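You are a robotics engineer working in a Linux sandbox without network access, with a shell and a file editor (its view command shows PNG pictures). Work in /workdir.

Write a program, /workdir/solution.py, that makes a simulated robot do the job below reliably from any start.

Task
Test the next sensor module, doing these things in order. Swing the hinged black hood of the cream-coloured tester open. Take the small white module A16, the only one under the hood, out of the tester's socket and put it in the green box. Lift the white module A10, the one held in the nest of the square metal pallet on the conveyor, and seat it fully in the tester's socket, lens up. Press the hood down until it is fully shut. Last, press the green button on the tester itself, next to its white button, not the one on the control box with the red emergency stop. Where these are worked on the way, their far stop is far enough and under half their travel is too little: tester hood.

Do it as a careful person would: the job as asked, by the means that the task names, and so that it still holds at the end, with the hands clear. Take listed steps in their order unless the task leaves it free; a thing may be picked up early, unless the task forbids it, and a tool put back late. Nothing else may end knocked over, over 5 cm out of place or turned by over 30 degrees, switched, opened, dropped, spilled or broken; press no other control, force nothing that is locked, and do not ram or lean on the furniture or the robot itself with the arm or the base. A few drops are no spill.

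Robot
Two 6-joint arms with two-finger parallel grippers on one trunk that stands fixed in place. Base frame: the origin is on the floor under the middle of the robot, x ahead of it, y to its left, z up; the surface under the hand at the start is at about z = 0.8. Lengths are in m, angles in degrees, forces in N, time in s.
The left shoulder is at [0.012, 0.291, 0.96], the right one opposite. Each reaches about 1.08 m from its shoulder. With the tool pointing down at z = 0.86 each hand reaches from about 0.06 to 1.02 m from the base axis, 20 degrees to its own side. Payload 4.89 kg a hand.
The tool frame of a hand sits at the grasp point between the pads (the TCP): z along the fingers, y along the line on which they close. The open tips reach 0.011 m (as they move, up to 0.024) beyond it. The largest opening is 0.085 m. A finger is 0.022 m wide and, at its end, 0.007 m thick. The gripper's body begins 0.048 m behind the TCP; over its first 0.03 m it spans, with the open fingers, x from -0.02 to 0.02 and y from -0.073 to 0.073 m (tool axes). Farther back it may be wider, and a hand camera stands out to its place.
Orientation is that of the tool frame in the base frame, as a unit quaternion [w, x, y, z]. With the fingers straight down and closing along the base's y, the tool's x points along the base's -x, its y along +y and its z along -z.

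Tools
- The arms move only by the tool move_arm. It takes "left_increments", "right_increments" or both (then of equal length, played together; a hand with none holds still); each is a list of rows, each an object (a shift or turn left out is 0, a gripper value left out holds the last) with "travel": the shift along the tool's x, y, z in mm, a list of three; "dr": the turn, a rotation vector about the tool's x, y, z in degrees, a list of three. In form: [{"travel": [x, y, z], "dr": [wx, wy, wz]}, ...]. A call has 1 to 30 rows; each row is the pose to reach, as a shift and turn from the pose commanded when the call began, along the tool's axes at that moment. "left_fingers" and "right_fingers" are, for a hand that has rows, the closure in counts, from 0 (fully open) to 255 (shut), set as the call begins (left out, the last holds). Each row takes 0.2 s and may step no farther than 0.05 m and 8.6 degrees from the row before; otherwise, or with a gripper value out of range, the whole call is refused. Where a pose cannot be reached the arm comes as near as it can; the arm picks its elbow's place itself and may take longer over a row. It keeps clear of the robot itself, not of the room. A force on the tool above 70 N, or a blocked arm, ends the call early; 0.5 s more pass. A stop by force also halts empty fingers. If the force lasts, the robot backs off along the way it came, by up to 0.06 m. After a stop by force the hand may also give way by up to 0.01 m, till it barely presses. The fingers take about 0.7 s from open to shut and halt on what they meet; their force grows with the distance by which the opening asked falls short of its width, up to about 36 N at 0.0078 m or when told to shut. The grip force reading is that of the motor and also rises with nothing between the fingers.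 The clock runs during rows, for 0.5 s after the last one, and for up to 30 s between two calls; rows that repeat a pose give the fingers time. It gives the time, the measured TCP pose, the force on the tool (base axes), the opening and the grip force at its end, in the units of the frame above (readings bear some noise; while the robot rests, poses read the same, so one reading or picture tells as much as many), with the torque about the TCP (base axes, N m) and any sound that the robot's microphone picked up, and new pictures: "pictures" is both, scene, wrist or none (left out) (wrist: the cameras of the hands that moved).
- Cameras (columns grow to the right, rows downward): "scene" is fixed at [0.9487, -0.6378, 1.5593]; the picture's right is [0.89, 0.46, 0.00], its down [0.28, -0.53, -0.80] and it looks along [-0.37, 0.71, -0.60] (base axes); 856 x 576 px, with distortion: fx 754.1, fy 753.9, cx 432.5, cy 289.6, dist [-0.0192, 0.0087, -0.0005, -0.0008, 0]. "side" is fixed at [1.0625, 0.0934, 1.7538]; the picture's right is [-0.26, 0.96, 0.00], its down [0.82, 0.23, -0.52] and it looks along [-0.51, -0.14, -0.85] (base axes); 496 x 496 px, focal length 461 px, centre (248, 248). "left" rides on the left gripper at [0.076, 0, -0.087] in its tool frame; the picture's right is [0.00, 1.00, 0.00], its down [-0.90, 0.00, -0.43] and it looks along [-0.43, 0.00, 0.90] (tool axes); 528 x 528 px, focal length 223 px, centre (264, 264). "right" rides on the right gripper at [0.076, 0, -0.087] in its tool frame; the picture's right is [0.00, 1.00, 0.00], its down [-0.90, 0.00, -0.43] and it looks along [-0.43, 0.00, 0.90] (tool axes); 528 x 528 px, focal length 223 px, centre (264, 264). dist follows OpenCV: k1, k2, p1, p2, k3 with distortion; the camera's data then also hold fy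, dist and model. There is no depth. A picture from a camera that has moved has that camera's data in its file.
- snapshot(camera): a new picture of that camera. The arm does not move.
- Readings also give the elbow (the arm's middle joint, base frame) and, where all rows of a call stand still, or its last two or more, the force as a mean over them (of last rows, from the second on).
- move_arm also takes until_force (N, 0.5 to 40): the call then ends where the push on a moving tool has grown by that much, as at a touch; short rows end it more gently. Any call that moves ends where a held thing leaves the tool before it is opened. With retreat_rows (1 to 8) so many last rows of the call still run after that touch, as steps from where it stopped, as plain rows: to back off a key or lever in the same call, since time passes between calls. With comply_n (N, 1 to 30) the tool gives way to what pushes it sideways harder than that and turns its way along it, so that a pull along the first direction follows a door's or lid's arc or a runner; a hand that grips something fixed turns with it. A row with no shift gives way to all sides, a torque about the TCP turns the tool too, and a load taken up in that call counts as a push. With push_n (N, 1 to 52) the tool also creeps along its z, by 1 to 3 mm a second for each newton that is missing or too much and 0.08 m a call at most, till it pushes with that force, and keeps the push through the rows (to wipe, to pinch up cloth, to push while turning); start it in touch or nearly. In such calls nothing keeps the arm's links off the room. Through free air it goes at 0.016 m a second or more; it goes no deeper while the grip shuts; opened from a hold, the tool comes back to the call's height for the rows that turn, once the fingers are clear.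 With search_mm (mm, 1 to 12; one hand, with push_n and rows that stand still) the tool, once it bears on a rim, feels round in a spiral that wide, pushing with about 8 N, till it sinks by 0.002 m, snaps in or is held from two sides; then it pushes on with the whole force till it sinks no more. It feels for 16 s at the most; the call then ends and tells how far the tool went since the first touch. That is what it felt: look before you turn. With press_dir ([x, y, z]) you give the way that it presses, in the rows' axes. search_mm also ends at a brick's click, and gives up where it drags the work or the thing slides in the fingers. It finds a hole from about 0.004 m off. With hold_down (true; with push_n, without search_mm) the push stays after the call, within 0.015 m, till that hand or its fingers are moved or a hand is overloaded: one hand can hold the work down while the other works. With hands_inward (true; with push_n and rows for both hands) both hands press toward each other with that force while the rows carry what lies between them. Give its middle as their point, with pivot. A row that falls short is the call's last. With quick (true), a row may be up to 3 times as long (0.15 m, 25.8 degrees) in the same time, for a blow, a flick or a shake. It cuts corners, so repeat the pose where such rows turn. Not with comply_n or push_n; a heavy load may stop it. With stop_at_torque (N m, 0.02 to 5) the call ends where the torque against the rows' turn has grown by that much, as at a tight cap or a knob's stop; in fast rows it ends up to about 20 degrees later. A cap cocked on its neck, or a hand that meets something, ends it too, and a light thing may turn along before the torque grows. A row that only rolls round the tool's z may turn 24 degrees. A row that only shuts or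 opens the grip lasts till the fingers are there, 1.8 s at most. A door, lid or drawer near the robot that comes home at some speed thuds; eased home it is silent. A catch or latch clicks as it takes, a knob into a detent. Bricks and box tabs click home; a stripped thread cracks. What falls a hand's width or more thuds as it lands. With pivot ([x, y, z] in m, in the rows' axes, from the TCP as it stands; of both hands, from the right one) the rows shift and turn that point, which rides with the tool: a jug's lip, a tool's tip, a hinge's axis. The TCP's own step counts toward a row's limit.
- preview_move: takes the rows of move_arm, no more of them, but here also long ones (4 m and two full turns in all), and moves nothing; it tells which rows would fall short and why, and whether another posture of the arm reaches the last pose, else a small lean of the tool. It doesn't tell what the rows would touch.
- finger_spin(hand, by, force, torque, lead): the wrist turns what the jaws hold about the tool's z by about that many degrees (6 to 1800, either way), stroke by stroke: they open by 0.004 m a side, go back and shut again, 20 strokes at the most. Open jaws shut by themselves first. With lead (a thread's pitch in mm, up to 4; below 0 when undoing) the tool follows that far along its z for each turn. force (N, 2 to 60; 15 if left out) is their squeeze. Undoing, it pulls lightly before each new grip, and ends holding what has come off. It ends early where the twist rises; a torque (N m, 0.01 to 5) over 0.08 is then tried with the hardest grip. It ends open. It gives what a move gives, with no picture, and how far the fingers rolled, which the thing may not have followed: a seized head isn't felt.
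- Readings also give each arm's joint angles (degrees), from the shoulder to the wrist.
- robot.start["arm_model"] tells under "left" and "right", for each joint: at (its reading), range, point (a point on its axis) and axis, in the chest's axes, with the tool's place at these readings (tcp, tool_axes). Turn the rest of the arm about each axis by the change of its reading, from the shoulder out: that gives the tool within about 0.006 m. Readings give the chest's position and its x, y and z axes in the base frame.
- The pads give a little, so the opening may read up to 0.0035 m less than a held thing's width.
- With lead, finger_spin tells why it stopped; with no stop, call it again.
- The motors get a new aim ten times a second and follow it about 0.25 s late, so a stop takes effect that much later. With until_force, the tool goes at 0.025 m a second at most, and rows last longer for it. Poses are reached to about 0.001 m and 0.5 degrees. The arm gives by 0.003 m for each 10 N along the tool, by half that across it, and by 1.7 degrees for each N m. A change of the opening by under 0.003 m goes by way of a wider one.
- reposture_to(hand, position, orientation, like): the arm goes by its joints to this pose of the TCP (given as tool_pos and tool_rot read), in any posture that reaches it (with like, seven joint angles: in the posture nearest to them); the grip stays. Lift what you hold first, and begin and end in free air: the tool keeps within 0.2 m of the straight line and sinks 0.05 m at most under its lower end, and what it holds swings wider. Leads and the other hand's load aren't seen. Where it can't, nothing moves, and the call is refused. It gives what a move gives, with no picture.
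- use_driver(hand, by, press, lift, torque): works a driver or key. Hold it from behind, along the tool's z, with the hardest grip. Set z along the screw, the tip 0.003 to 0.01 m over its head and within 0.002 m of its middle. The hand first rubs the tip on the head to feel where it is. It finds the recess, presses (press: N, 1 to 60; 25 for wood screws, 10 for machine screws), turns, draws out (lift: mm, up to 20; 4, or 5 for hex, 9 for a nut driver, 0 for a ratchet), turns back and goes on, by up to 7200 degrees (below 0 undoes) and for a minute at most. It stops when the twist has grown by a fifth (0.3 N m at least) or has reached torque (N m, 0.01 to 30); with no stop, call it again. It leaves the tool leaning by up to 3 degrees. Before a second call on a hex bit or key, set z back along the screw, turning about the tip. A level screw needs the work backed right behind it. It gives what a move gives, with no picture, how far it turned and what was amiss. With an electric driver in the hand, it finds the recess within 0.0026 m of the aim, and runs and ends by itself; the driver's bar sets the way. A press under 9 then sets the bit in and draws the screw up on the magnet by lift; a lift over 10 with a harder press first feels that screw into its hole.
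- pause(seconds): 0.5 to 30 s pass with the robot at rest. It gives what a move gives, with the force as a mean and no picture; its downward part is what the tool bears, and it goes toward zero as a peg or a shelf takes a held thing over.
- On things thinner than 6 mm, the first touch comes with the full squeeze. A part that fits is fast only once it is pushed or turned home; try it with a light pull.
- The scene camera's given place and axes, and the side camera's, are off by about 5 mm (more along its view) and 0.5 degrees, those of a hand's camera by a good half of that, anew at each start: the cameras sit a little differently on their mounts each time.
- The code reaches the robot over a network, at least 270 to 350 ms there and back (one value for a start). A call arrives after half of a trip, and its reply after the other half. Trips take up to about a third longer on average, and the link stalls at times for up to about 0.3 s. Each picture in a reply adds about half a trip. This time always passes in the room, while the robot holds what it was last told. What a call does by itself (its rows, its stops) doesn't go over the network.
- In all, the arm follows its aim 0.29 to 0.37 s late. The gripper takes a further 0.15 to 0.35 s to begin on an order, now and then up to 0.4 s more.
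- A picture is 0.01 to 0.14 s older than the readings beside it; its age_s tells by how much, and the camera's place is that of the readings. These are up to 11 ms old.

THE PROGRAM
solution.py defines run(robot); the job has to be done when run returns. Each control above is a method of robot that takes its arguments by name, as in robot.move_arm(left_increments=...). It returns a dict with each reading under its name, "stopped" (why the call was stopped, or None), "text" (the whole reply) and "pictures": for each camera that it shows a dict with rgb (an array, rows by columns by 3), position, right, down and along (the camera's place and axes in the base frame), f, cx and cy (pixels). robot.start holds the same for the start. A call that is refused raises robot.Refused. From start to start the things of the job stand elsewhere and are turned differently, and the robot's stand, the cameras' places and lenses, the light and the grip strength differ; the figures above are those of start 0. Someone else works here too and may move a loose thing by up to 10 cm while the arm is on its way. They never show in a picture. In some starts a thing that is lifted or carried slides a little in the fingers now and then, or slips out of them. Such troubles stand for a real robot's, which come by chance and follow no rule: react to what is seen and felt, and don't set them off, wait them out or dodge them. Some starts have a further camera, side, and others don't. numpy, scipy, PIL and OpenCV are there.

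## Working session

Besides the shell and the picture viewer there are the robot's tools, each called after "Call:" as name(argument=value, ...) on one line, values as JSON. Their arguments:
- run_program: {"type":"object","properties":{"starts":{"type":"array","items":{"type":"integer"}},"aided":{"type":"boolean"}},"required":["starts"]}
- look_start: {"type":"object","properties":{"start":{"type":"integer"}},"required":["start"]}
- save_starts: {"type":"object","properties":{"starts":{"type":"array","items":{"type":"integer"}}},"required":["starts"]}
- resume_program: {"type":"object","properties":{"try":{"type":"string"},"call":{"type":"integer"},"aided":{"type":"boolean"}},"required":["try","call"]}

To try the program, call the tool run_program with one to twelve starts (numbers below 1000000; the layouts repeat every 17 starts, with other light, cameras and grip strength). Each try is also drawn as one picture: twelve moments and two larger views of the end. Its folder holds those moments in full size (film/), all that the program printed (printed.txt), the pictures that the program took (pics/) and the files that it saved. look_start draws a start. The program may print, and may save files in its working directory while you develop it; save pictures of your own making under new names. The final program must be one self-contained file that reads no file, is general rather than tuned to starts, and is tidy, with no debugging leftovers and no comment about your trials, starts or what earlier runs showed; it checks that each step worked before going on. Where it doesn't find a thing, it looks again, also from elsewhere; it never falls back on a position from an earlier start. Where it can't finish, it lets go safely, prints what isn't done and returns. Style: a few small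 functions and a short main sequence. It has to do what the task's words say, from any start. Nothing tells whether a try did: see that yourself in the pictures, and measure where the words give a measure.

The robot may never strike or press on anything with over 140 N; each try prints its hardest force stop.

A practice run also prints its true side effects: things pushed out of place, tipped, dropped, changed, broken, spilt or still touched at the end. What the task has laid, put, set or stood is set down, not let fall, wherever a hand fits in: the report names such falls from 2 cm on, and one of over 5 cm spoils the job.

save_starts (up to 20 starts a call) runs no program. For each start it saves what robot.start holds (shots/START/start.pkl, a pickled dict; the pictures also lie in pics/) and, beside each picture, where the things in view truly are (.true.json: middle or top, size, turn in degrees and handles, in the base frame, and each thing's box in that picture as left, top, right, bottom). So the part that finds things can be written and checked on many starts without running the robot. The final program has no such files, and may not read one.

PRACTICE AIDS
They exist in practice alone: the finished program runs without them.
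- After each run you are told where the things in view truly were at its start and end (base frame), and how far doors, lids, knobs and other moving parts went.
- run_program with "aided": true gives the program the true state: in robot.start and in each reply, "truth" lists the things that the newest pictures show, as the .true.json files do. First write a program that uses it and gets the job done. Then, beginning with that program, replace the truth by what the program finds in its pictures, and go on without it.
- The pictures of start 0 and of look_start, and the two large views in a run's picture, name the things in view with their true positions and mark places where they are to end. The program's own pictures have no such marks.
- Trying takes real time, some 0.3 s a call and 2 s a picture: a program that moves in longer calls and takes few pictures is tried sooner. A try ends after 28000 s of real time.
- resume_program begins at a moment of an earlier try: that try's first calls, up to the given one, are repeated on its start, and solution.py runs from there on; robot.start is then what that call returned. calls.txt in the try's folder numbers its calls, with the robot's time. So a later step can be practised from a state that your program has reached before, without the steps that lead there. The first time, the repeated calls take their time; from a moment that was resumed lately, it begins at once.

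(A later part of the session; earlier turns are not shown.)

View /workdir/dev/m0.png

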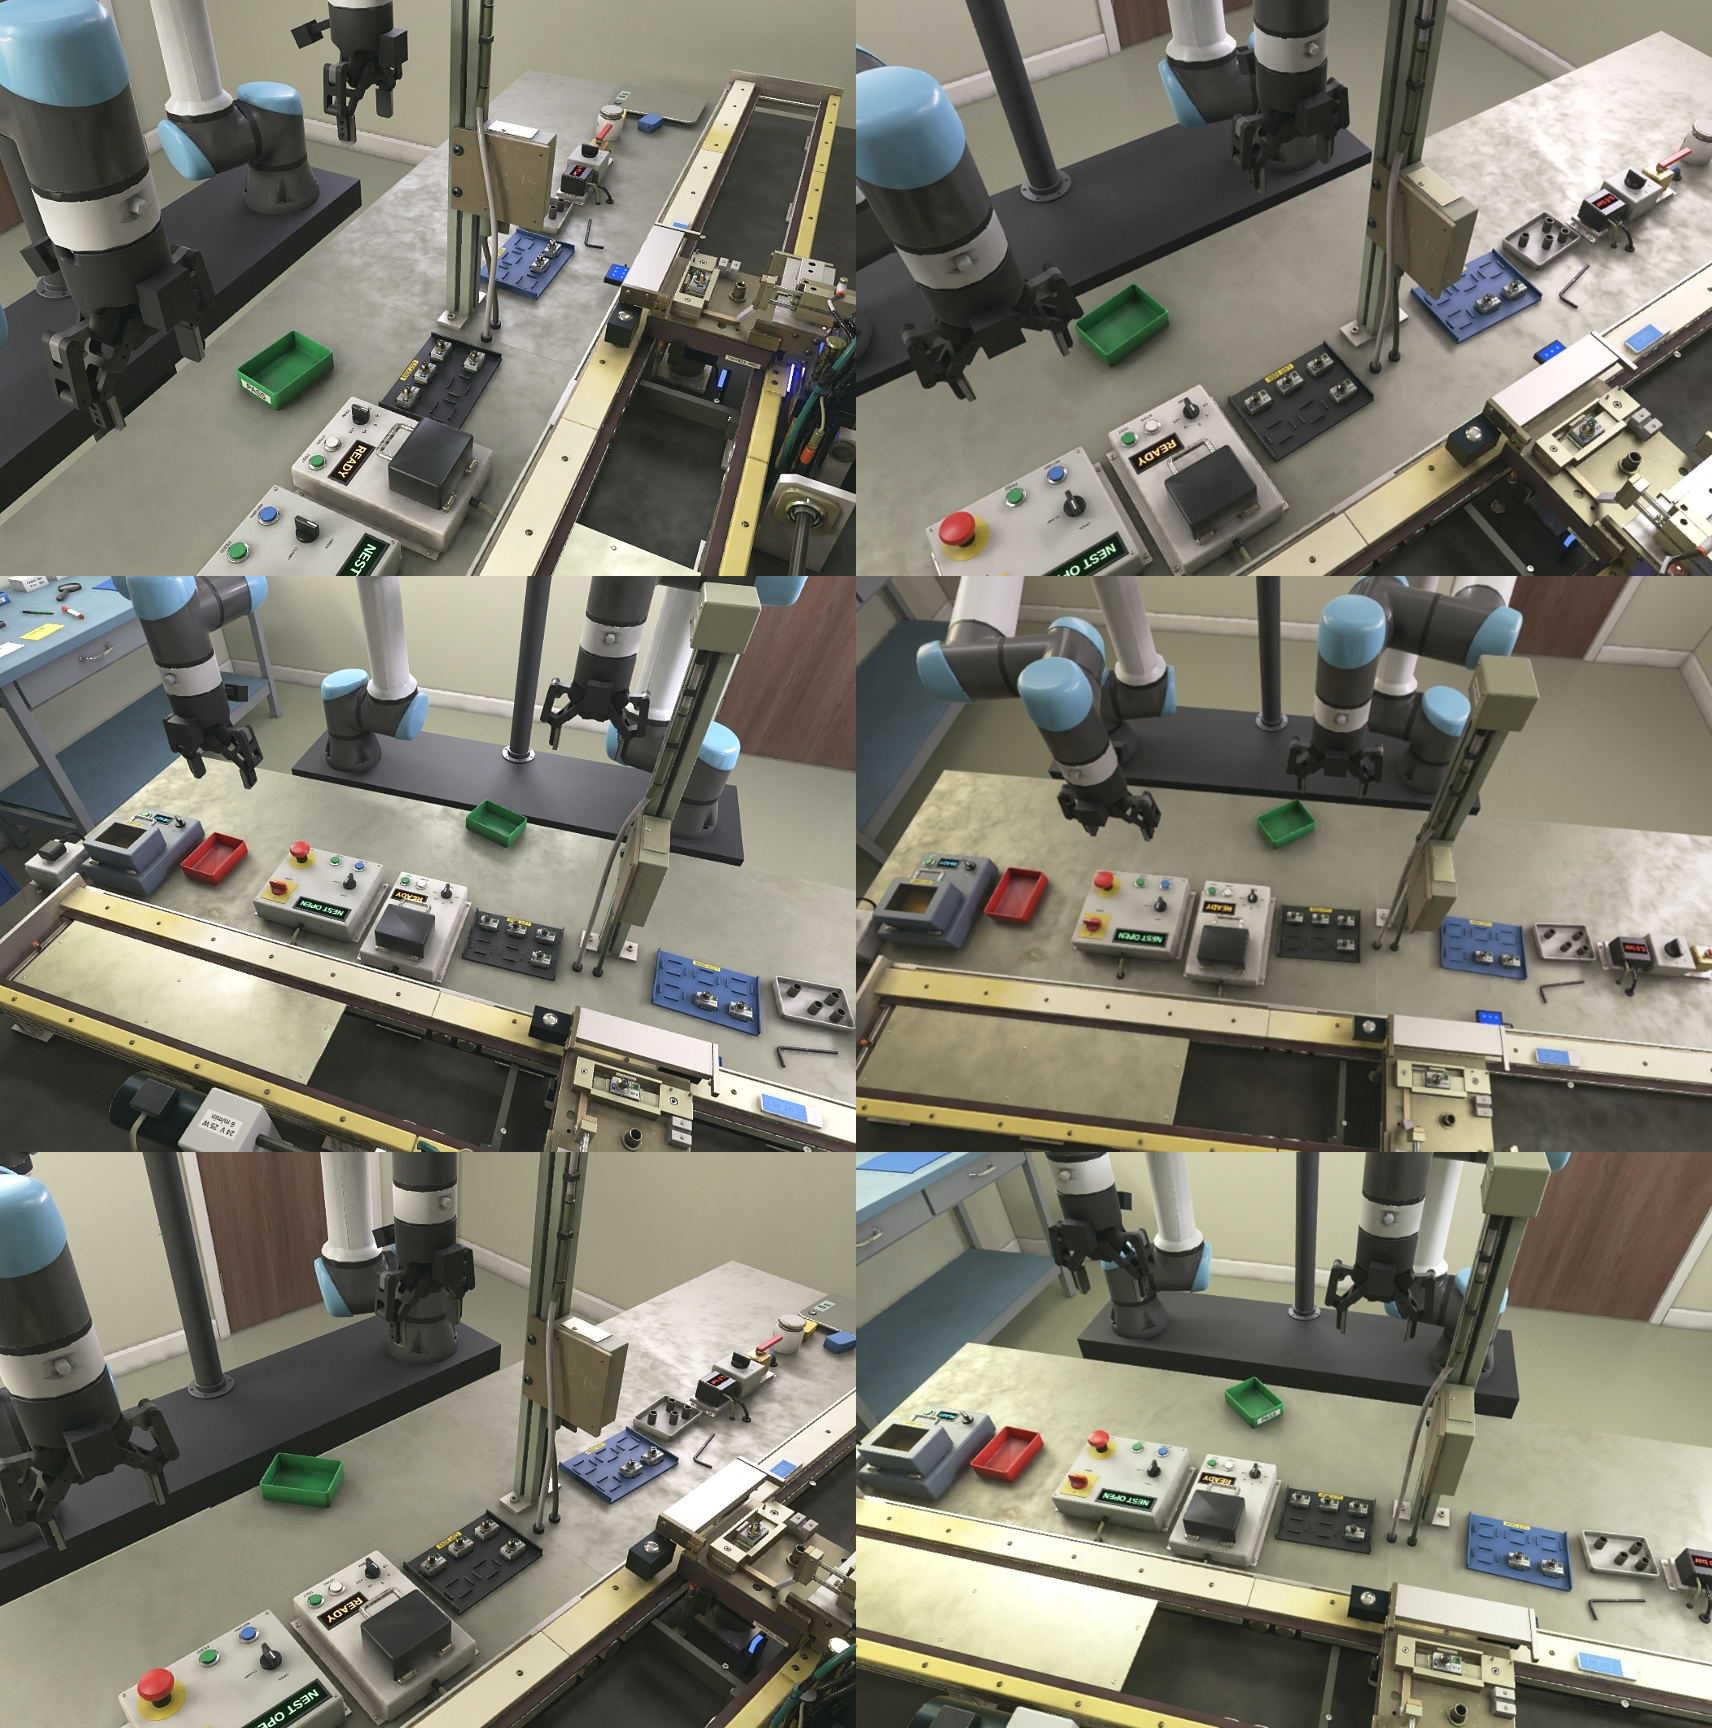

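View /workdir/dev/m6.png

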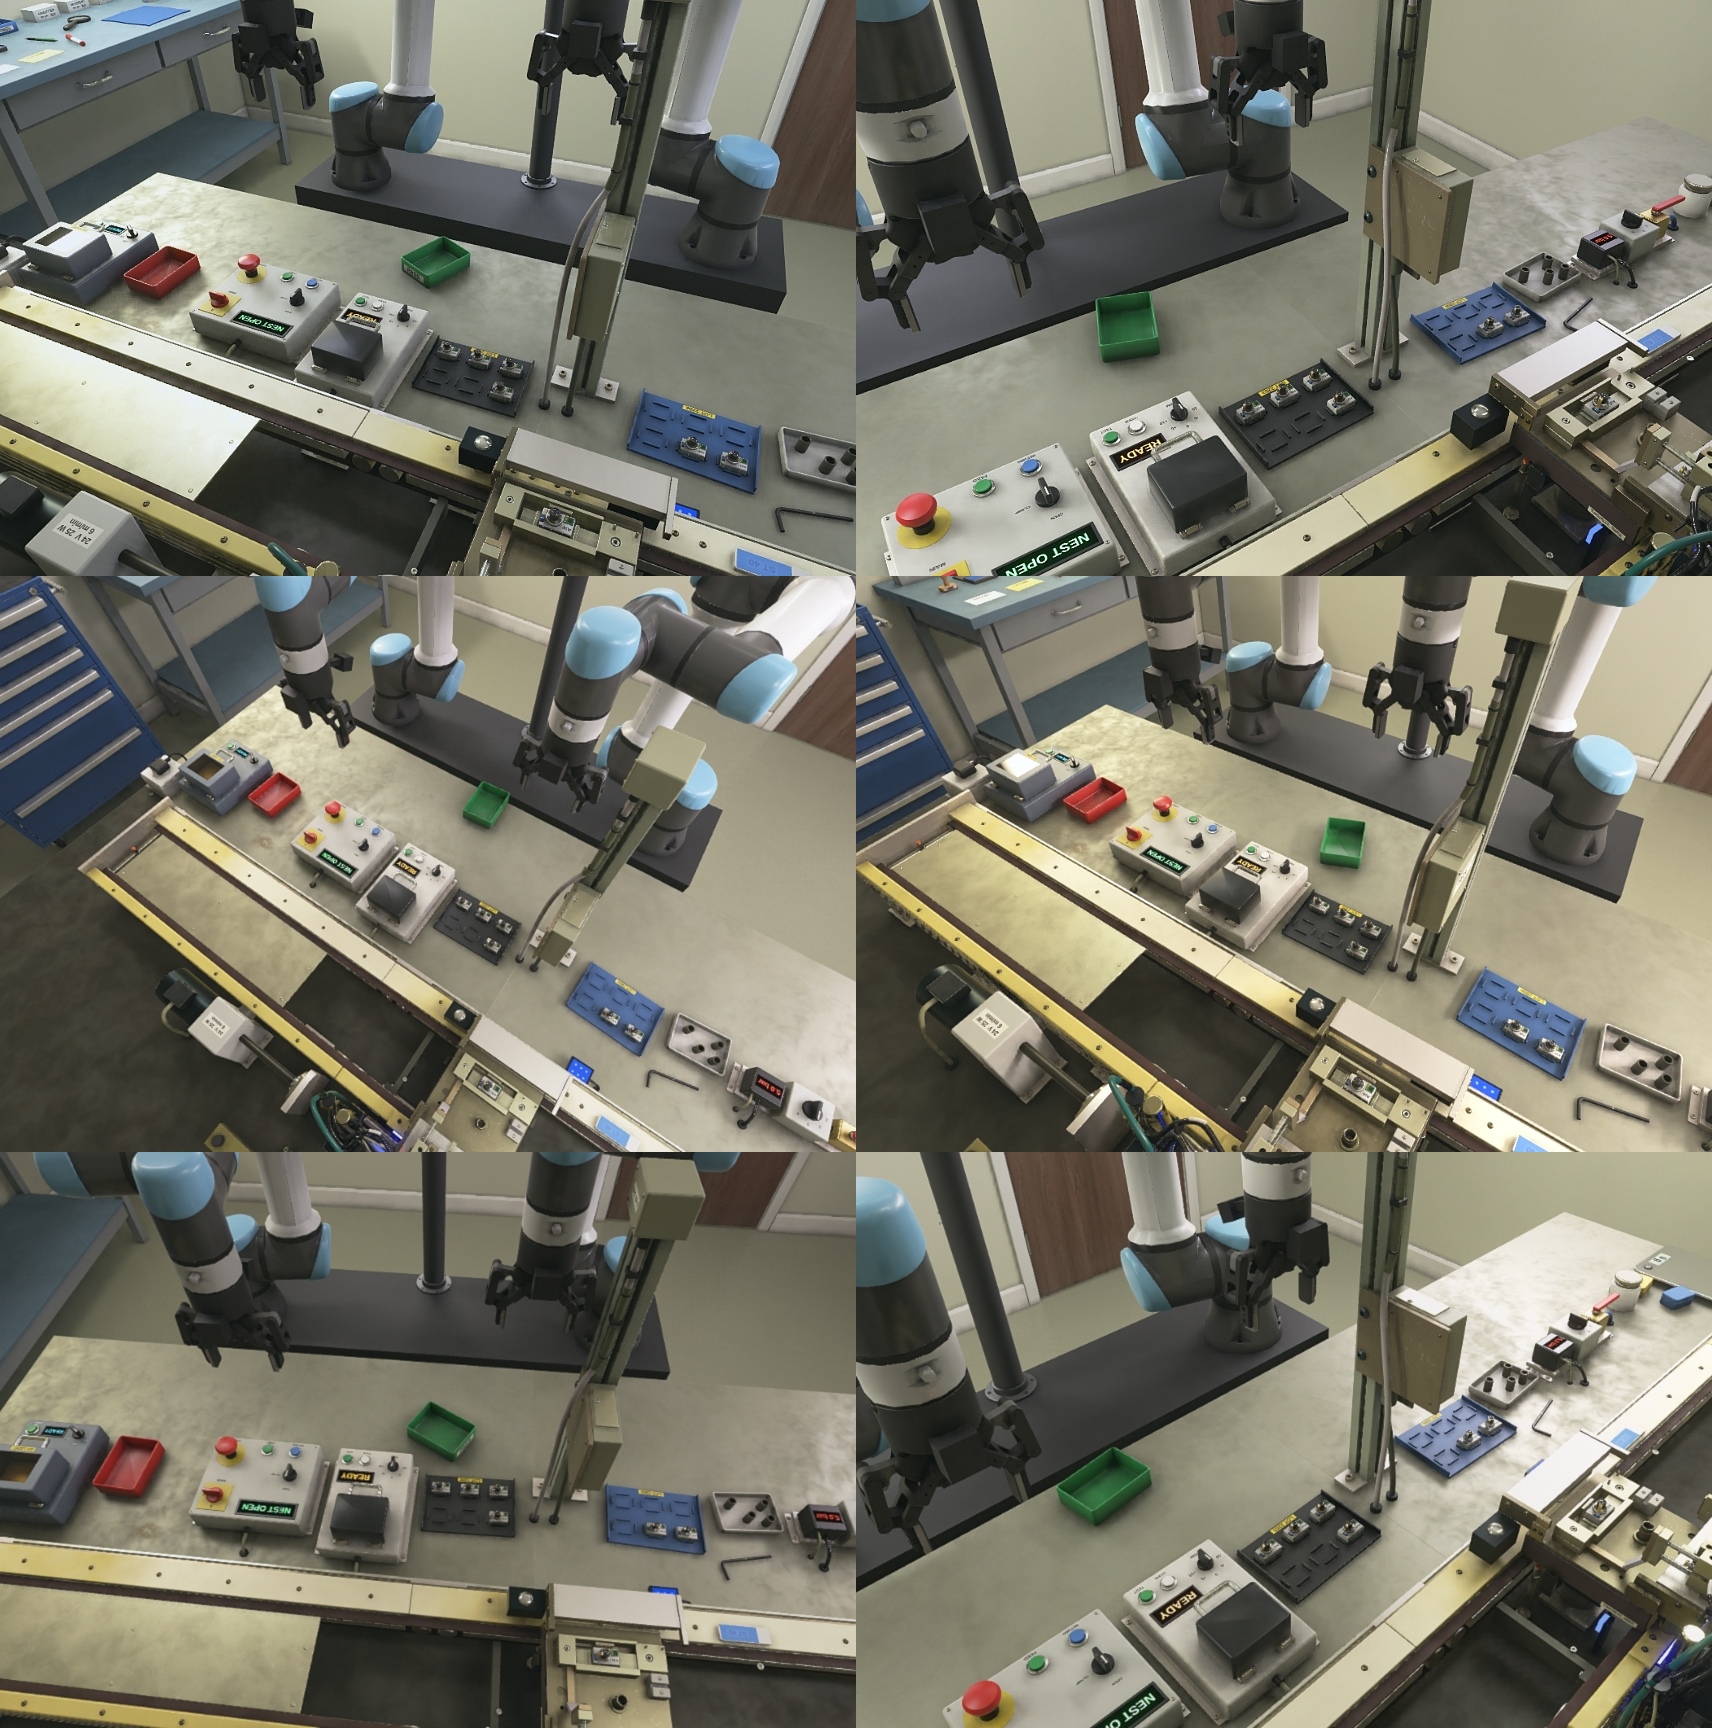

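```bash
cd /workdir; cat > dev/common.py <<'E'
import pickle, json, glob, numpy as np, cv2
def load(i): return pickle.load(open(f'/workdir/shots/{i}/start.pkl','rb'))
def truth(i):
    th={}; mods=[]
    for f in glob.glob(f'/workdir/shots/{i}/pics/*.true.json'):
        for t in json.load(open(f))['things']:
            if t['name']=='sensor module':
                if t['centre'] not in [m['centre'] for m in mods]: mods.append(t)
            else: th[t['name']]=t
    th['mods']=mods
    return th
def loadpic(path):
    p=json.load(open(path.replace('.png','.json')))
    for k in ('position','right','down','along'): p[k]=np.array(p[k],float)
    p['rgb']=cv2.imread(path)[:,:,::-1].copy()
    return p
def K(p): return np.array([[p['f'],0,p['cx']],[0,p.get('fy',p['f']),p['cy']],[0,0,1.]])
def Rm(p): return np.array([p['right'],p['down'],p['along']],float)
def proj(p,X):
    X=np.asarray(X,float); c=(X-p['position'])@Rm(p).T
    x=c[...,0]/c[...,2]; y=c[...,1]/c[...,2]
    if 'dist' in p:
        k1,k2,p1,p2,k3=p['dist']; r=x*x+y*y; g=1+k1*r+k2*r*r+k3*r**3
        x,y=x*g+2*p1*x*y+p2*(r+2*x*x), y*g+p1*(r+2*y*y)+2*p2*x*y
    return np.stack([p['f']*x+p['cx'],p.get('fy',p['f'])*y+p['cy']],-1)
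def ray(p,uv):
    n=cv2.undistortPoints(np.array([[uv]],float),K(p),np.array(p.get('dist',[0]*5),float))[0,0]
    d=np.array([n[0],n[1],1])@Rm(p); return d/np.linalg.norm(d)
def onz(p,uv,z):
    d=ray(p,uv); return p['position']+d*(z-p['position'][2])/d[2]
def tri(obs):
    A=np.zeros((3,3)); b=np.zeros(3)
    for o,d in obs:
        M=np.eye(3)-np.outer(d,d); A+=M; b+=M@o
    X=np.linalg.solve(A,b)
    return X,[float(np.linalg.norm(np.cross(X-o,d))) for o,d in obs]
def ortho(p,c,z,half,res,yaw=0):
    hx,hy=(half,half) if np.isscalar(half) else half
    u=np.arange(-hy,hy+res/2,res); v=np.arange(-hx,hx+res/2,res)
    V,U=np.meshgrid(v,u,indexing='ij'); cs,sn=np.cos(yaw),np.sin(yaw)
    X=np.stack([c[0]+V*cs-U*sn,c[1]+V*sn+U*cs,np.full_like(U,z)],-1)
    m=proj(p,X).astype(np.float32)
    return cv2.remap(p['rgb'],m[...,0],m[...,1],cv2.INTER_CUBIC)
def save(name,rgb): cv2.imwrite('/workdir/dev/'+name,np.ascontiguousarray(rgb[:,:,::-1]))
E
cat > dev/t1.py <<'E'
from common import *
def S(i): return np.array(truth(i)['tester socket']['top'])*[1,1,0]
a=load(2)['pictures']['scene']; b=load(8)['pictures']['scene']; c=load(9)['pictures']['scene']; d=load(3)['pictures']['scene']
# top front corner of the cap
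print(tri([(a['position']-S(2),ray(a,(760,597-576))),(b['position']-S(8),ray(b,(705,738-576))),(c['position']-S(9),ray(c,(1575-856,588-576))),(d['position']-S(3),ray(d,(1536-856,661-576)))]))
for i in (0,2,8,9):
  p=load(i)['pictures']['scene']
print(onz(a,(611,952-576),0.805)-S(2), onz(load(0)['pictures']['scene'],(462,312),0.805)-S(0))
ims=[]
for i in (2,8,9,3,7,4):
    p=load(i)['pictures']['scene']; im=p['rgb'].copy(); s=S(i)
    def box(lo,hi):
        for k in range(3):
            for u in (0,1):
                for v in (0,1):
                    A=np.array(lo,float);B=np.array(lo,float); o=[j for j in range(3) if j!=k]
                    for q,j in zip((u,v),o): A[j]=B[j]=(lo,hi)[q][j]
                    B[k]=hi[k]
                    cv2.line(im,tuple(proj(p,A+s).astype(int).tolist()),tuple(proj(p,B+s).astype(int).tolist()),(255,0,0),1)
    box((-0.125,0.305,0.8),(-0.085,0.345,1.36))
    box((-0.09,0.305,0.98),(0.02,0.345,1.12))
    ims.append(im[:,400:856])
save('a.png',np.vstack([np.hstack(ims[:3]),np.hstack(ims[3:])]))
E
cd dev; python3 t1.py
```

```text
(array([-0.15612476,  0.37672492,  1.40958324]), [0.00898178012958893, 0.012693543461234632, 0.009875303876646573, 0.009693206677465864])
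[-0.10747556  0.35995856  0.805     ] [-0.11654478  0.3273769   0.805     ]
```

View /workdir/dev/a.png

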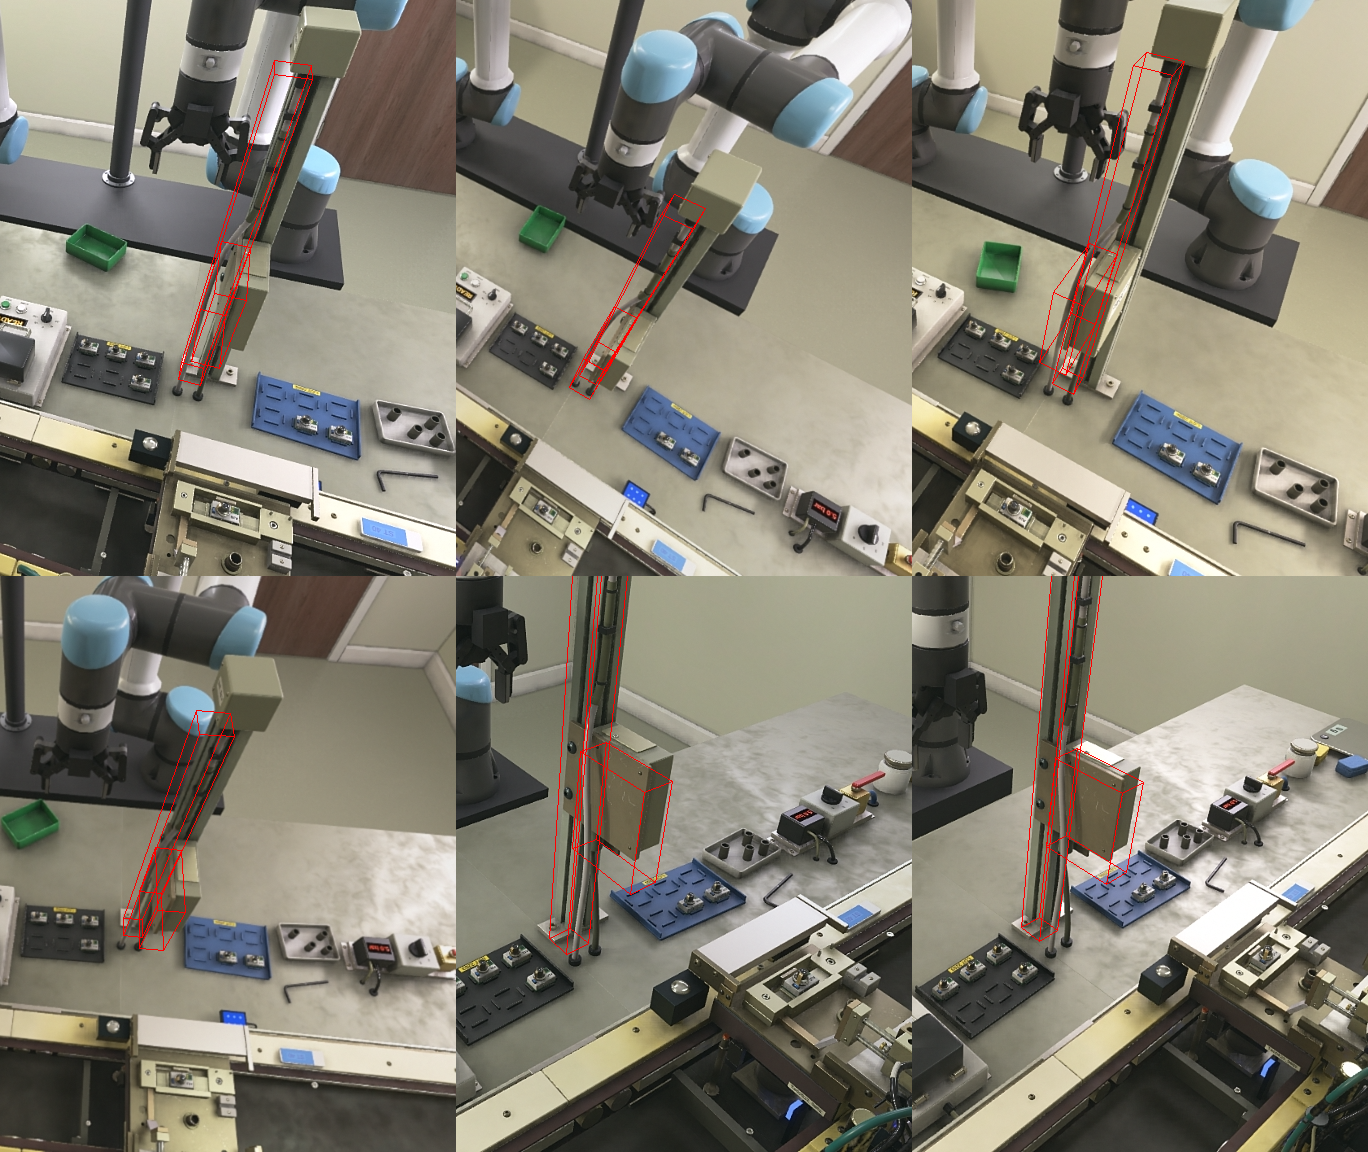

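```bash
cd /workdir; cat > dev/armmodel.py <<'E'
import numpy as np
def left_caps(tcp,yaw=0):
    b=np.array([0.06,0.42,0.96]); d=np.array(tcp[:2])-b[:2]; r=np.hypot(*d)
    a=np.arctan2(d[1],d[0])+np.arcsin(0.127/r)
    f=np.array([np.cos(a),np.sin(a),0]); n=np.array([-np.sin(a),np.cos(a),0]); z=np.array([0,0,1.])
    R=np.sqrt(r*r-0.127**2)-0.1; H=tcp[2]+0.242-0.96; D=np.hypot(R,H)
    e=np.arctan2(H,R)+np.arccos(np.clip((0.425**2+D*D-0.392**2)/(2*0.425*D),-1,1))
    E=b+0.425*(np.cos(e)*f+np.sin(e)*z); W=b+R*f+H*z; T=np.array(tcp,float)
    cy=np.array([-np.sin(yaw),np.cos(yaw),0]); cx=np.array([np.cos(yaw),np.sin(yaw),0])
    return dict(upper=(b-0.138*n,E-0.138*n,0.055),elbow=(E-0.16*n,E+0.0*n,0.06),fore=(E,W,0.042),w1=(W+0.025*n,W-0.127*n,0.042),
      w2=(W-0.127*n,W-0.127*n+0.1*f,0.042),w3=(T+0.1*z,T+0.26*z,0.045),grip=(T+0.06*z-0.055*cy,T+0.06*z+0.055*cy,0.025),cam=(T+0.09*z,T+0.09*z-0.076*cx,0.025)),D
BOX=[((-0.16,0.325,0.8),(-0.10,0.375,1.41)),((-0.17,0.315,1.34),(-0.085,0.385,1.415)),((-0.16,0.315,0.98),(0.02,0.385,1.14))]
def clear(tcp,S,yaw=0):
    caps,D=left_caps(tcp,yaw); best=(9,None)
    for k,(A,B,r) in caps.items():
        P=A+(B-A)*np.linspace(0,1,40)[:,None]-[S[0],S[1],0]
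        for lo,hi in BOX:
            d=np.linalg.norm(np.maximum(0,np.maximum(lo-P,P-np.array(hi))),axis=1).min()-r
            if d<best[0]: best=(round(float(d),3),k)
    return best
if __name__=='__main__':
    path=[(0.1,0,0.95),(0,0,0.86),(0,0,1.05),(-0.28,0.05,1.05),(-0.28,0.52,1.05),(0.15,0.52,1.08),(0.217,0.373,1.08),(0.217,0.373,0.96)]
    for S,st in (((0.672,-0.105),(0.4561,0.1302,1.155)),((0.672,-0.005),(0.5167,0.2173,1.17)),((0.622,-0.005),(0.4204,0.2197,1.15)),((0.622,-0.105),(0.44,0.13,1.15))):
        print(S,'start',clear(st,S))
        for a,b in zip(path,path[1:]):
            a=np.array(a)+[*S,0]; b=np.array(b)+[*S,0]
            print('  ',b.round(2),min(clear(a+(b-a)*t,S) for t in np.linspace(0,1,30)),round(left_caps(b)[1],3))
E
python3 dev/armmodel.py
```

```text
(0.672, -0.105) start (0.041, 'grip')
   [ 0.67 -0.1   0.86] (-0.012, 'fore') 0.711
   [ 0.67 -0.1   1.05] (0.023, 'fore') 0.771
   [ 0.39 -0.05  1.05] (0.024, 'fore') 0.572
   [0.39 0.42 1.05] (0.069, 'w1') 0.391
   [0.82 0.42 1.08] (0.055, 'grip') 0.745
   [0.89 0.27 1.08] (0.015, 'elbow') 0.818
   [0.89 0.27 0.96] (0.015, 'elbow') 0.772
(0.672, -0.005) start (0.018, 'w1')
   [ 0.67 -0.    0.86] (0.035, 'fore') 0.65
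   [ 0.67 -0.    1.05] (0.054, 'fore') 0.716
   [0.39 0.05 1.05] (0.054, 'fore') 0.508
   [0.39 0.52 1.05] (0.069, 'w3') 0.399
   [0.82 0.52 1.08] (0.055, 'grip') 0.75
   [0.89 0.37 1.08] (0.035, 'elbow') 0.807
   [0.89 0.37 0.96] (0.035, 'elbow') 0.76
(0.622, -0.005) start (0.037, 'grip')
   [ 0.62 -0.    0.86] (0.026, 'fore') 0.61
   [ 0.62 -0.    1.05] (0.041, 'fore') 0.68
   [0.34 0.05 1.05] (0.041, 'fore') 0.484
   [0.34 0.52 1.05] (0.069, 'w3') 0.373
   [0.77 0.52 1.08] (0.055, 'grip') 0.707
   [0.84 0.37 1.08] (0.047, 'fore') 0.762
   [0.84 0.37 0.96] (0.045, 'elbow') 0.713
(0.622, -0.105) start (0.013, 'w1')
   [ 0.62 -0.1   0.86] (-0.016, 'fore') 0.674
   [ 0.62 -0.1   1.05] (0.013, 'fore') 0.737
   [ 0.34 -0.05  1.05] (0.013, 'fore') 0.549
   [0.34 0.42 1.05] (0.059, 'w1') 0.365
   [0.77 0.42 1.08] (0.055, 'grip') 0.701
   [0.84 0.27 1.08] (0.051, 'elbow') 0.773
   [0.84 0.27 0.96] (0.05, 'elbow') 0.725
```

```bash
cd /workdir; cat > dev/base.py <<'E'
import numpy as np, cv2, pickle
from scipy.spatial.transform import Rotation as Rot, Slerp

DOWN = Rot.from_quat([0, 1, 0, 0])
def down(yaw=0, pitch=0):
    return Rot.from_euler('z', yaw, degrees=True) * Rot.from_euler('y', pitch, degrees=True) * DOWN

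class Hand:
    def __init__(s, robot, side):
        s.robot, s.side, s.last = robot, side, robot.start
    def get(s, k): return s.last[f'{s.side}_{k}']
    @property
    def pos(s): return np.array(s.get('tool_pos'), float)
    @property
    def rot(s):
        w, x, y, z = s.get('tool_rot'); return Rot.from_quat([x, y, z, w])
    def play(s, poses, fingers=None, **opt):
        p0, r0 = s.pos, s.rot
        rows = [{'travel': (r0.inv().apply(p - p0) * 1000).tolist(), 'dr': np.degrees((r0.inv() * r).as_rotvec()).tolist()} for p, r in poses]
        a = {f'{s.side}_increments': rows}
        if fingers is not None: a[f'{s.side}_fingers'] = int(fingers)
        s.last = s.robot.move_arm(**a, **opt)
        print(f"t={s.last['clock']:.1f}", s.side, 'aim', np.round(poses[-1][0], 4), 'at', s.pos, 'rerr', np.round(np.degrees((s.rot * poses[-1][1].inv()).as_rotvec()), 2), 'F', s.get('ft_force'), 'T', s.get('torque'), 'open', s.get('opening'), s.get('finger_force'), s.last['stopped'], [l for l in s.last['text'].split('\n') if ':' not in l or 'sound' in l or 'mic' in l])
        return s.last
    def go(s, *way, step=0.03, turn=6, fingers=None, hold=0, **opt):
        poses, (p, r) = [], (s.pos, s.rot)
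        for q, t in way:
            q = np.array(q, float)
            n = int(max(1, np.ceil(np.linalg.norm(q - p) / step), np.ceil(np.degrees((r.inv() * t).magnitude()) / turn)))
            sl = Slerp([0, 1], Rot.concatenate([r, t]))
            poses += [(p + (q - p) * k / n, sl(k / n)) for k in range(1, n + 1)]
            p, r = q, t
        poses += [poses[-1]] * hold
        pics = opt.pop('pictures', None)
        while len(poses) > 30:
            s.play(poses[:30], fingers, **opt); poses = poses[30:]
        if pics: opt['pictures'] = pics
        return s.play(poses, fingers, **opt)
def thing(reply, name):
    return [t for t in reply['truth'] if t['name'] == name]
E
cat > dev/e1.py <<'E'
def run(robot):
    print(type(robot.start['truth']), dir(robot))
    S = np.array(thing(robot.start, 'tester socket')[0]['top']); S0 = S * [1, 1, 0]
    L, R = Hand(robot, 'left'), Hand(robot, 'right')
    L.go((S0 + [-0.28, 0.2, 1.1], down()), pictures='wrist')
    L.go((S0 + [-0.28, 0.52, 1.1], down()), pictures='wrist')
    R.last = L.last
    R.go((S0 + [-0.06, 0, 1.0], down()), pictures='wrist')
    R.go((S0 + [-0.06, 0, 0.93], down()), pictures='wrist')
    R.go((S0 + [-0.06, 0, 0.93], down(60)), pictures='wrist')
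    R.go((S0 + [-0.06, 0, 0.93], down(90)), pictures='wrist')
    R.go((S0 + [-0.1, 0, 0.93], down(0, -30)), pictures='both')
    print(R.last['text'])
    R.go((S0 + [-0.1, -0.2, 1.05], down(0)))
    L.last = R.last
    L.go((S0 + [0.12, 0.52, 1.08], down()), pictures='wrist')
    L.go((S0 + [0.18, 0.40, 1.06], down()), pictures='wrist')
    L.go((S0 + [0.217, 0.373, 1.03], down()), pictures='both')
    L.go((S0 + [0.217, 0.373, 1.0], down()), fingers=110, hold=3, pictures='both')
    print(L.last['text'])
    robot.snapshot(camera='side')
E
cat dev/base.py dev/e1.py > solution.py
```

```text
(no output)
```

Call:
run_program(starts=[1], aided=true)

```text
start 1: the program ran to its end; ended at 32 s after 13 calls; force stops 0; side effects: none; picture: runs/002_start1/film.png
truly, at the start (base frame, m): tester hood middle [0.618, -0.055, 0.868], turned to -0.0 degrees (shut 0.0, open 105.0); green pass box middle [0.295, -0.025, 0.817], turned -168.0 degrees; sensor module middle [0.839, 0.318, 0.963], turned -90.0 degrees; tester socket top [0.622, -0.055, 0.844], turned -90.0 degrees; test button middle [0.492, -0.105, 0.843], slid to -0.0 (shut 0.0, open 0.003); nest switch middle [0.545, -0.2, 0.861], turned to 0.0 degrees (shut 0.0, open 90.0); return button middle [0.494, -0.202, 0.855], slid to -0.0 (shut 0.0, open 0.003); emergency stop button middle [0.51, -0.322, 0.881], slid to 0.0 (shut 0.0, open 0.007); feed button middle [0.494, -0.255, 0.855], slid to -0.0 (shut 0.0, open 0.003); main switch middle [0.6, -0.322, 0.862], turned to 90.0 degrees (shut 0.0, open 90.0); store button middle [0.492, -0.072, 0.843], slid to -0.0 (shut 0.0, open 0.003); sensor module middle [0.517, 0.181, 0.819], turned -89.0 degrees; trim dial middle [0.5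, -0.018, 0.849], turned to 0.0 degrees (shut -90.0, open 90.0); sensor module middle [0.518, 0.127, 0.819], turned -89.0 degrees; sensor module middle [0.571, 0.183, 0.819], turned -89.0 degrees; sensor module middle [0.519, 0.073, 0.819], turned -89.0 degrees
truly, at the end (base frame, m): tester hood middle [0.618, -0.055, 0.868], turned to -0.0 degrees (shut 0.0, open 105.0); green pass box middle [0.295, -0.025, 0.817], turned -168.0 degrees; sensor module middle [0.839, 0.318, 0.963], turned -90.0 degrees; tester socket top [0.622, -0.055, 0.844], turned -90.0 degrees; test button middle [0.492, -0.105, 0.843], slid to -0.0 (shut 0.0, open 0.003); nest jaw middle [0.846, 0.287, 0.943], slid to 0.0049 (shut 0.0, open 0.006); worn lens sleeve middle [0.891, 0.334, 0.949], turned -90.0 degrees; workpiece pallet middle [0.871, 0.322, 0.926], turned -90.0 degrees; opener finger middle [0.923, 0.273, 0.99], slid to 0.008 (shut 0.0, open 0.008); pallet stopper middle [0.838, 0.322, 0.881], slid to -0.0 (shut 0.0, open 0.012); emergency stop button middle [0.51, -0.322, 0.881], slid to 0.0 (shut 0.0, open 0.007); feed button middle [0.494, -0.255, 0.855], slid to -0.0 (shut 0.0, open 0.003); nest switch middle [0.545, -0.2, 0.861], turned to 0.0 degrees (shut 0.0, open 90.0); return button middle [0.494, -0.202, 0.855], slid to -0.0 (shut 0.0, open 0.003); main switch middle [0.6, -0.322, 0.862], turned to 90.0 degrees (shut 0.0, open 90.0); store button middle [0.492, -0.072, 0.843], slid to -0.0 (shut 0.0, open 0.003)
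truly, parts that move: tester hood turns from 0 (shut) to 105 (open) degrees: -0 at the start, -0 to -0 on the way, -0 at the end; test button slides from 0 (shut) to 3 (open) mm: -0 at the start, -0 to -0 on the way, -0 at the end; nest switch turns from 0 (shut) to 90 (open) degrees: 0 at the start, 0 to 0 on the way, 0 at the end; return button slides from 0 (shut) to 3 (open) mm: -0 at the start, -0 to -0 on the way, -0 at the end; emergency stop button slides from 0 (shut) to 7 (open) mm: 0 at the start, 0 to 0 on the way, 0 at the end; feed button slides from 0 (shut) to 3 (open) mm: -0 at the start, -0 to -0 on the way, -0 at the end; main switch turns from 0 (shut) to 90 (open) degrees: 90 at the start, 90 to 90 on the way, 90 at the end; store button slides from 0 (shut) to 3 (open) mm: -0 at the start, -0 to -0 on the way, -0 at the end
.93 ] at [ 0.5207 -0.0552  0.9306] rerr [ 0.06 -0.13 -0.22] F [0.1, -0.3, 0.9] T [-0.04, 0.0, 0.01] open 0.0851 0.1 None []
clock: 18.8
left_tool_pos: [0.3436, 0.4657, 1.0992]
left_tool_rot: [0.0, 0.0, 1.0, 0.0]
left_ft_force: [-0.3, 0.4, -0.3]
left_torque: [0.02, -0.01, 0.0]
left_opening: 0.0852
left_finger_force: 0.1
left_joint angles: [-36.9, -33.8, 0.0, 119.7, 85.9, 90.0, -37.0]
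left_elbow: [-0.1226, 0.2727, 1.3139]
right_tool_pos: [0.5207, -0.0552, 0.9306]
right_tool_rot: [0.26, 0.002, 0.966, 0.0]
right_ft_force: [0.1, -0.3, 0.9]
right_torque: [-0.04, 0.0, 0.01]
right_opening: 0.0851
right_finger_force: 0.1
right_joint angles: [31.5, 15.1, 0.0, 119.4, 160.8, 105.3, 28.1]
right_elbow: [0.1533, -0.3584, 1.3698]
right joints allow a turn about the tool's z of: [140.0, -200.0]
chest position: [-0.0001, -0.0002, 0.9599]
chest axes: [[1.0, 0.0, 0.0], [0.0, 1.0, 0.0], [0.0, 0.0, 1.0]]
t=21.6 right aim [ 0.522 -0.255  1.05 ] at [ 0.5235 -0.2548  1.0506] rerr [-0.11 -0.11  0.23] F [-0.4, -0.4, 0.2] T [-0.01, -0.01, -0.01] open 0.0851 0.1 None []
t=25.6 left aim [0.742 0.465 1.08 ] at [0.7417 0.4647 1.0789] rerr [0.   0.11 0.  ] F [0.5, 0.1, 0.3] T [-0.03, 0.0, -0.01] open 0.0852 0.1 None []
t=27.7 left aim [0.802 0.345 1.06 ] at [0.8029 0.3441 1.0614] rerr [0.11 0.11 0.  ] F [-1.8, 0.6, -0.1] T [0.04, -0.02, 0.02] open 0.0852 0.1 None []
t=29.3 left aim [0.839 0.318 1.03 ] at [0.8391 0.3176 1.0294] rerr [-0.23 -0.11  0.  ] F [0.0, 0.3, 0.3] T [0.05, 0.05, 0.01] open 0.0852 0.1 None []
t=31.4 left aim [0.839 0.318 1.   ] at [0.8387 0.319  1.0001] rerr [-0.34 -0.23  0.  ] F [-0.1, 0.2, 0.2] T [-0.01, 0.05, -0.01] open 0.0483 0.1 None []
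clock: 31.4
left_tool_pos: [0.8387, 0.319, 1.0001]
left_tool_rot: [0.002, 0.0, 1.0, -0.003]
left_ft_force: [-0.1, 0.2, 0.2]
left_mean force: [0.38, 0.2, -0.39]
left_torque: [-0.01, 0.05, -0.01]
left_opening: 0.0483
left_finger_force: 0.1
left_joint angles: [-2.5, 41.6, 0.0, 53.6, 95.4, 89.7, -2.5]
left_elbow: [0.3439, 0.4258, 1.277]
right_tool_pos: [0.5237, -0.2547, 1.0502]
right_tool_rot: [0.0, -0.001, 1.0, -0.002]
right_ft_force: [-1.2, -0.3, -0.2]
right_mean force: [-0.2, 0.28, 0.15]
right_torque: [0.0, 0.0, 0.04]
right_opening: 0.0851
right_finger_force: 0.1
right_joint angles: [4.0, -0.9, 0.0, 104.6, 103.6, 90.2, 3.8]
right_elbow: [0.0513, -0.4129, 1.3842]
left joints allow a turn about the tool's z of: [170.0, -170.0]
chest position: [-0.0001, -0.0002, 0.9599]
chest axes: [[1.0, 0.0, 0.0], [0.0, 1.0, 0.0], [0.0, 0.0, 1.0]]
```

```bash
cd /workdir; ls runs/002_start1 runs/002_start1/pics | head -80; head -c 2500 runs/002_start1/printed.txt; cat runs/002_start1/calls.txt | cut -c1-150
```

```text
runs/002_start1:
calls.txt
film
film.png
pics
printed.txt
solution.py

runs/002_start1/pics:
000_left.json
000_left.png
000_right.json
000_right.png
000_scene.json
000_scene.png
000_side.json
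000_side.png
001_left.json
001_left.png
002_left.json
002_left.png
003_right.json
003_right.png
005_right.json
005_right.png
006_right.json
006_right.png
007_right.json
007_right.png
009_right.json
009_right.png
009_scene.json
009_scene.png
011_left.json
011_left.png
013_left.json
013_left.png
014_left.json
014_left.png
014_scene.json
014_scene.png
015_left.json
015_left.png
015_scene.json
015_scene.png
016_side.json
016_side.png
<class 'list'> ['Refused', '__class__', '__delattr__', '__dict__', '__dir__', '__doc__', '__eq__', '__firstlineno__', '__format__', '__ge__', '__getattr__', '__getattribute__', '__getstate__', '__gt__', '__hash__', '__init__', '__init_subclass__', '__le__', '__lt__', '__module__', '__ne__', '__new__', '__reduce__', '__reduce_ex__', '__repr__', '__setattr__', '__sizeof__', '__static_attributes__', '__str__', '__subclasshook__', '__weakref__', '_answer', '_n', 'start']
t=1.6 left aim [0.342 0.145 1.1  ] at [0.3415 0.1444 1.1005] rerr [ 0.11 -0.11  0.  ] F [-0.9, 0.0, -0.1] T [0.02, -0.02, 0.01] open 0.0852 0.0 None []
t=4.9 left aim [0.342 0.465 1.1  ] at [0.3437 0.4659 1.0993] rerr [-0.23  0.   -0.  ] F [0.3, -0.5, 0.3] T [-0.04, -0.01, -0.01] open 0.0852 0.0 None []
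t=7.4 right aim [ 0.562 -0.055  1.   ] at [ 0.5614 -0.0545  1.0004] rerr [-0.  0.  0.] F [-0.5, 0.4, 0.2] T [-0.02, -0.03, -0.01] open 0.0851 0.0 None []
t=9.1 right aim [ 0.562 -0.055  0.93 ] at [ 0.5621 -0.0543  0.9304] rerr [0.11 0.   0.  ] F [0.2, 0.7, -0.2] T [0.0, 0.02, -0.01] open 0.0851 0.0 None []
t=12.4 right aim [ 0.562 -0.055  0.93 ] at [ 0.5627 -0.0561  0.9291] rerr [-0.21  0.14  0.  ] F [0.5, 0.8, 0.5] T [-0.02, 0.01, -0.03] open 0.0851 0.1 None []
t=14.5 right aim [ 0.562 -0.055  0.93 ] at [ 0.5625 -0.0546  0.9297] rerr [ 0.24 -0.08  0.08] F [-0.3, 0.1, 0.2] T [0.0, -0.02, 0.02] open 0.0851 0.0 None []
t=18.8 right aim [ 0.522 -0.055  0.93 ] at [ 0.5207 -0.0552  0.9306] rerr [ 0.06 -0.13 -0.22] F [0.1, -0.3, 0.9] T [-0.04, 0.0, 0.01] open 0.0851 0.1 None []
clock: 18.8
left_tool_pos: [0.3436, 0.4657, 1.0992]
left_tool_rot: [0.0, 0.0, 1.0, 0.0]
left_ft_force: [-0.3, 0.4, -0.3]
left_torque: [0.02, -0.01, 0.0]
left_opening: 0.0852
left_finger_force: 0.1
left_joint angles: [-36.9, -33.8, 0.0, 119.7, 85.9, 90.0, -37.0]
left_elbow: [-0.1226, 0.2727, 1.3139]
right_tool_pos: [0.5207, -0.0552, 0.9306]
right_tool_rot: [0.26, 0.002, 0.966, 0.0]
right_ft_force: [0.1, -0.3, 0.9]
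right_torque: [-0.04, 0.0, 0.01]
right_opening: 0.0851
right_finger_force: 0.1
right_joint angles: [31.5, 15.1, 0.0, 119.4, 160.8, 105.3, 28.1]
right_elbow: [0.1533, -0.3584, 1.3698]
right joints allow a turn about the tool's z of: [140.0, -200.0]
chest position: [-0.0001, -0.0002, 0.9599]
chest axes: [[1.0, 0.0, 0.0], [0.0, 1.0, 0.0], [0.0, 0.0, 1.0]]
t=21.6 right aim [ 0.522 -0.255  1.05 ] at [ 0.5235 -0.2548  1.0506] rerr [-0.11 -0.11  0.23] F [-0.4, -0.4, 0.2] T [-0.01, -0.01, -0.01] open 0.0851 0.1 None []
t=25.61 1.6 s move_arm
2 4.9 s move_arm
3 7.4 s move_arm
4 9.1 s move_arm
5 12.4 s move_arm
6 14.5 s move_arm
7 18.8 s move_arm
8 21.6 s move_arm
9 25.6 s move_arm
10 27.7 s move_arm
11 29.3 s move_arm
12 31.4 s move_arm
13 32.0 s snapshot
```

```bash
cd /workdir; cat > dev/mont.py <<'E'
import sys, cv2, numpy as np
# usage: mont.py out cols scale file[:x0,y0,x1,y1] ...
out, cols, sc = sys.argv[1], int(sys.argv[2]), float(sys.argv[3])
ims=[]
for a in sys.argv[4:]:
    f,*c=a.split(':'); im=cv2.imread(f)
    if c:
        x0,y0,x1,y1=map(int,c[0].split(',')); im=im[y0:y1,x0:x1]
    ims.append(cv2.resize(im,None,fx=sc,fy=sc,interpolation=cv2.INTER_CUBIC if sc>1 else cv2.INTER_AREA))
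H=max(i.shape[0] for i in ims); W=max(i.shape[1] for i in ims)
rows=-(-len(ims)//cols); M=np.zeros((rows*H,cols*W,3),np.uint8)
for k,i in enumerate(ims): M[k//cols*H:k//cols*H+i.shape[0],k%cols*W:k%cols*W+i.shape[1]]=i
cv2.imwrite('/workdir/dev/'+out,M)
E
cd runs/002_start1/pics; python3 ../../../dev/mont.py a.png 3 1 003_right.png 005_right.png 007_right.png 009_right.png 014_left.png 015_left.png
```

```text
(no output)
```

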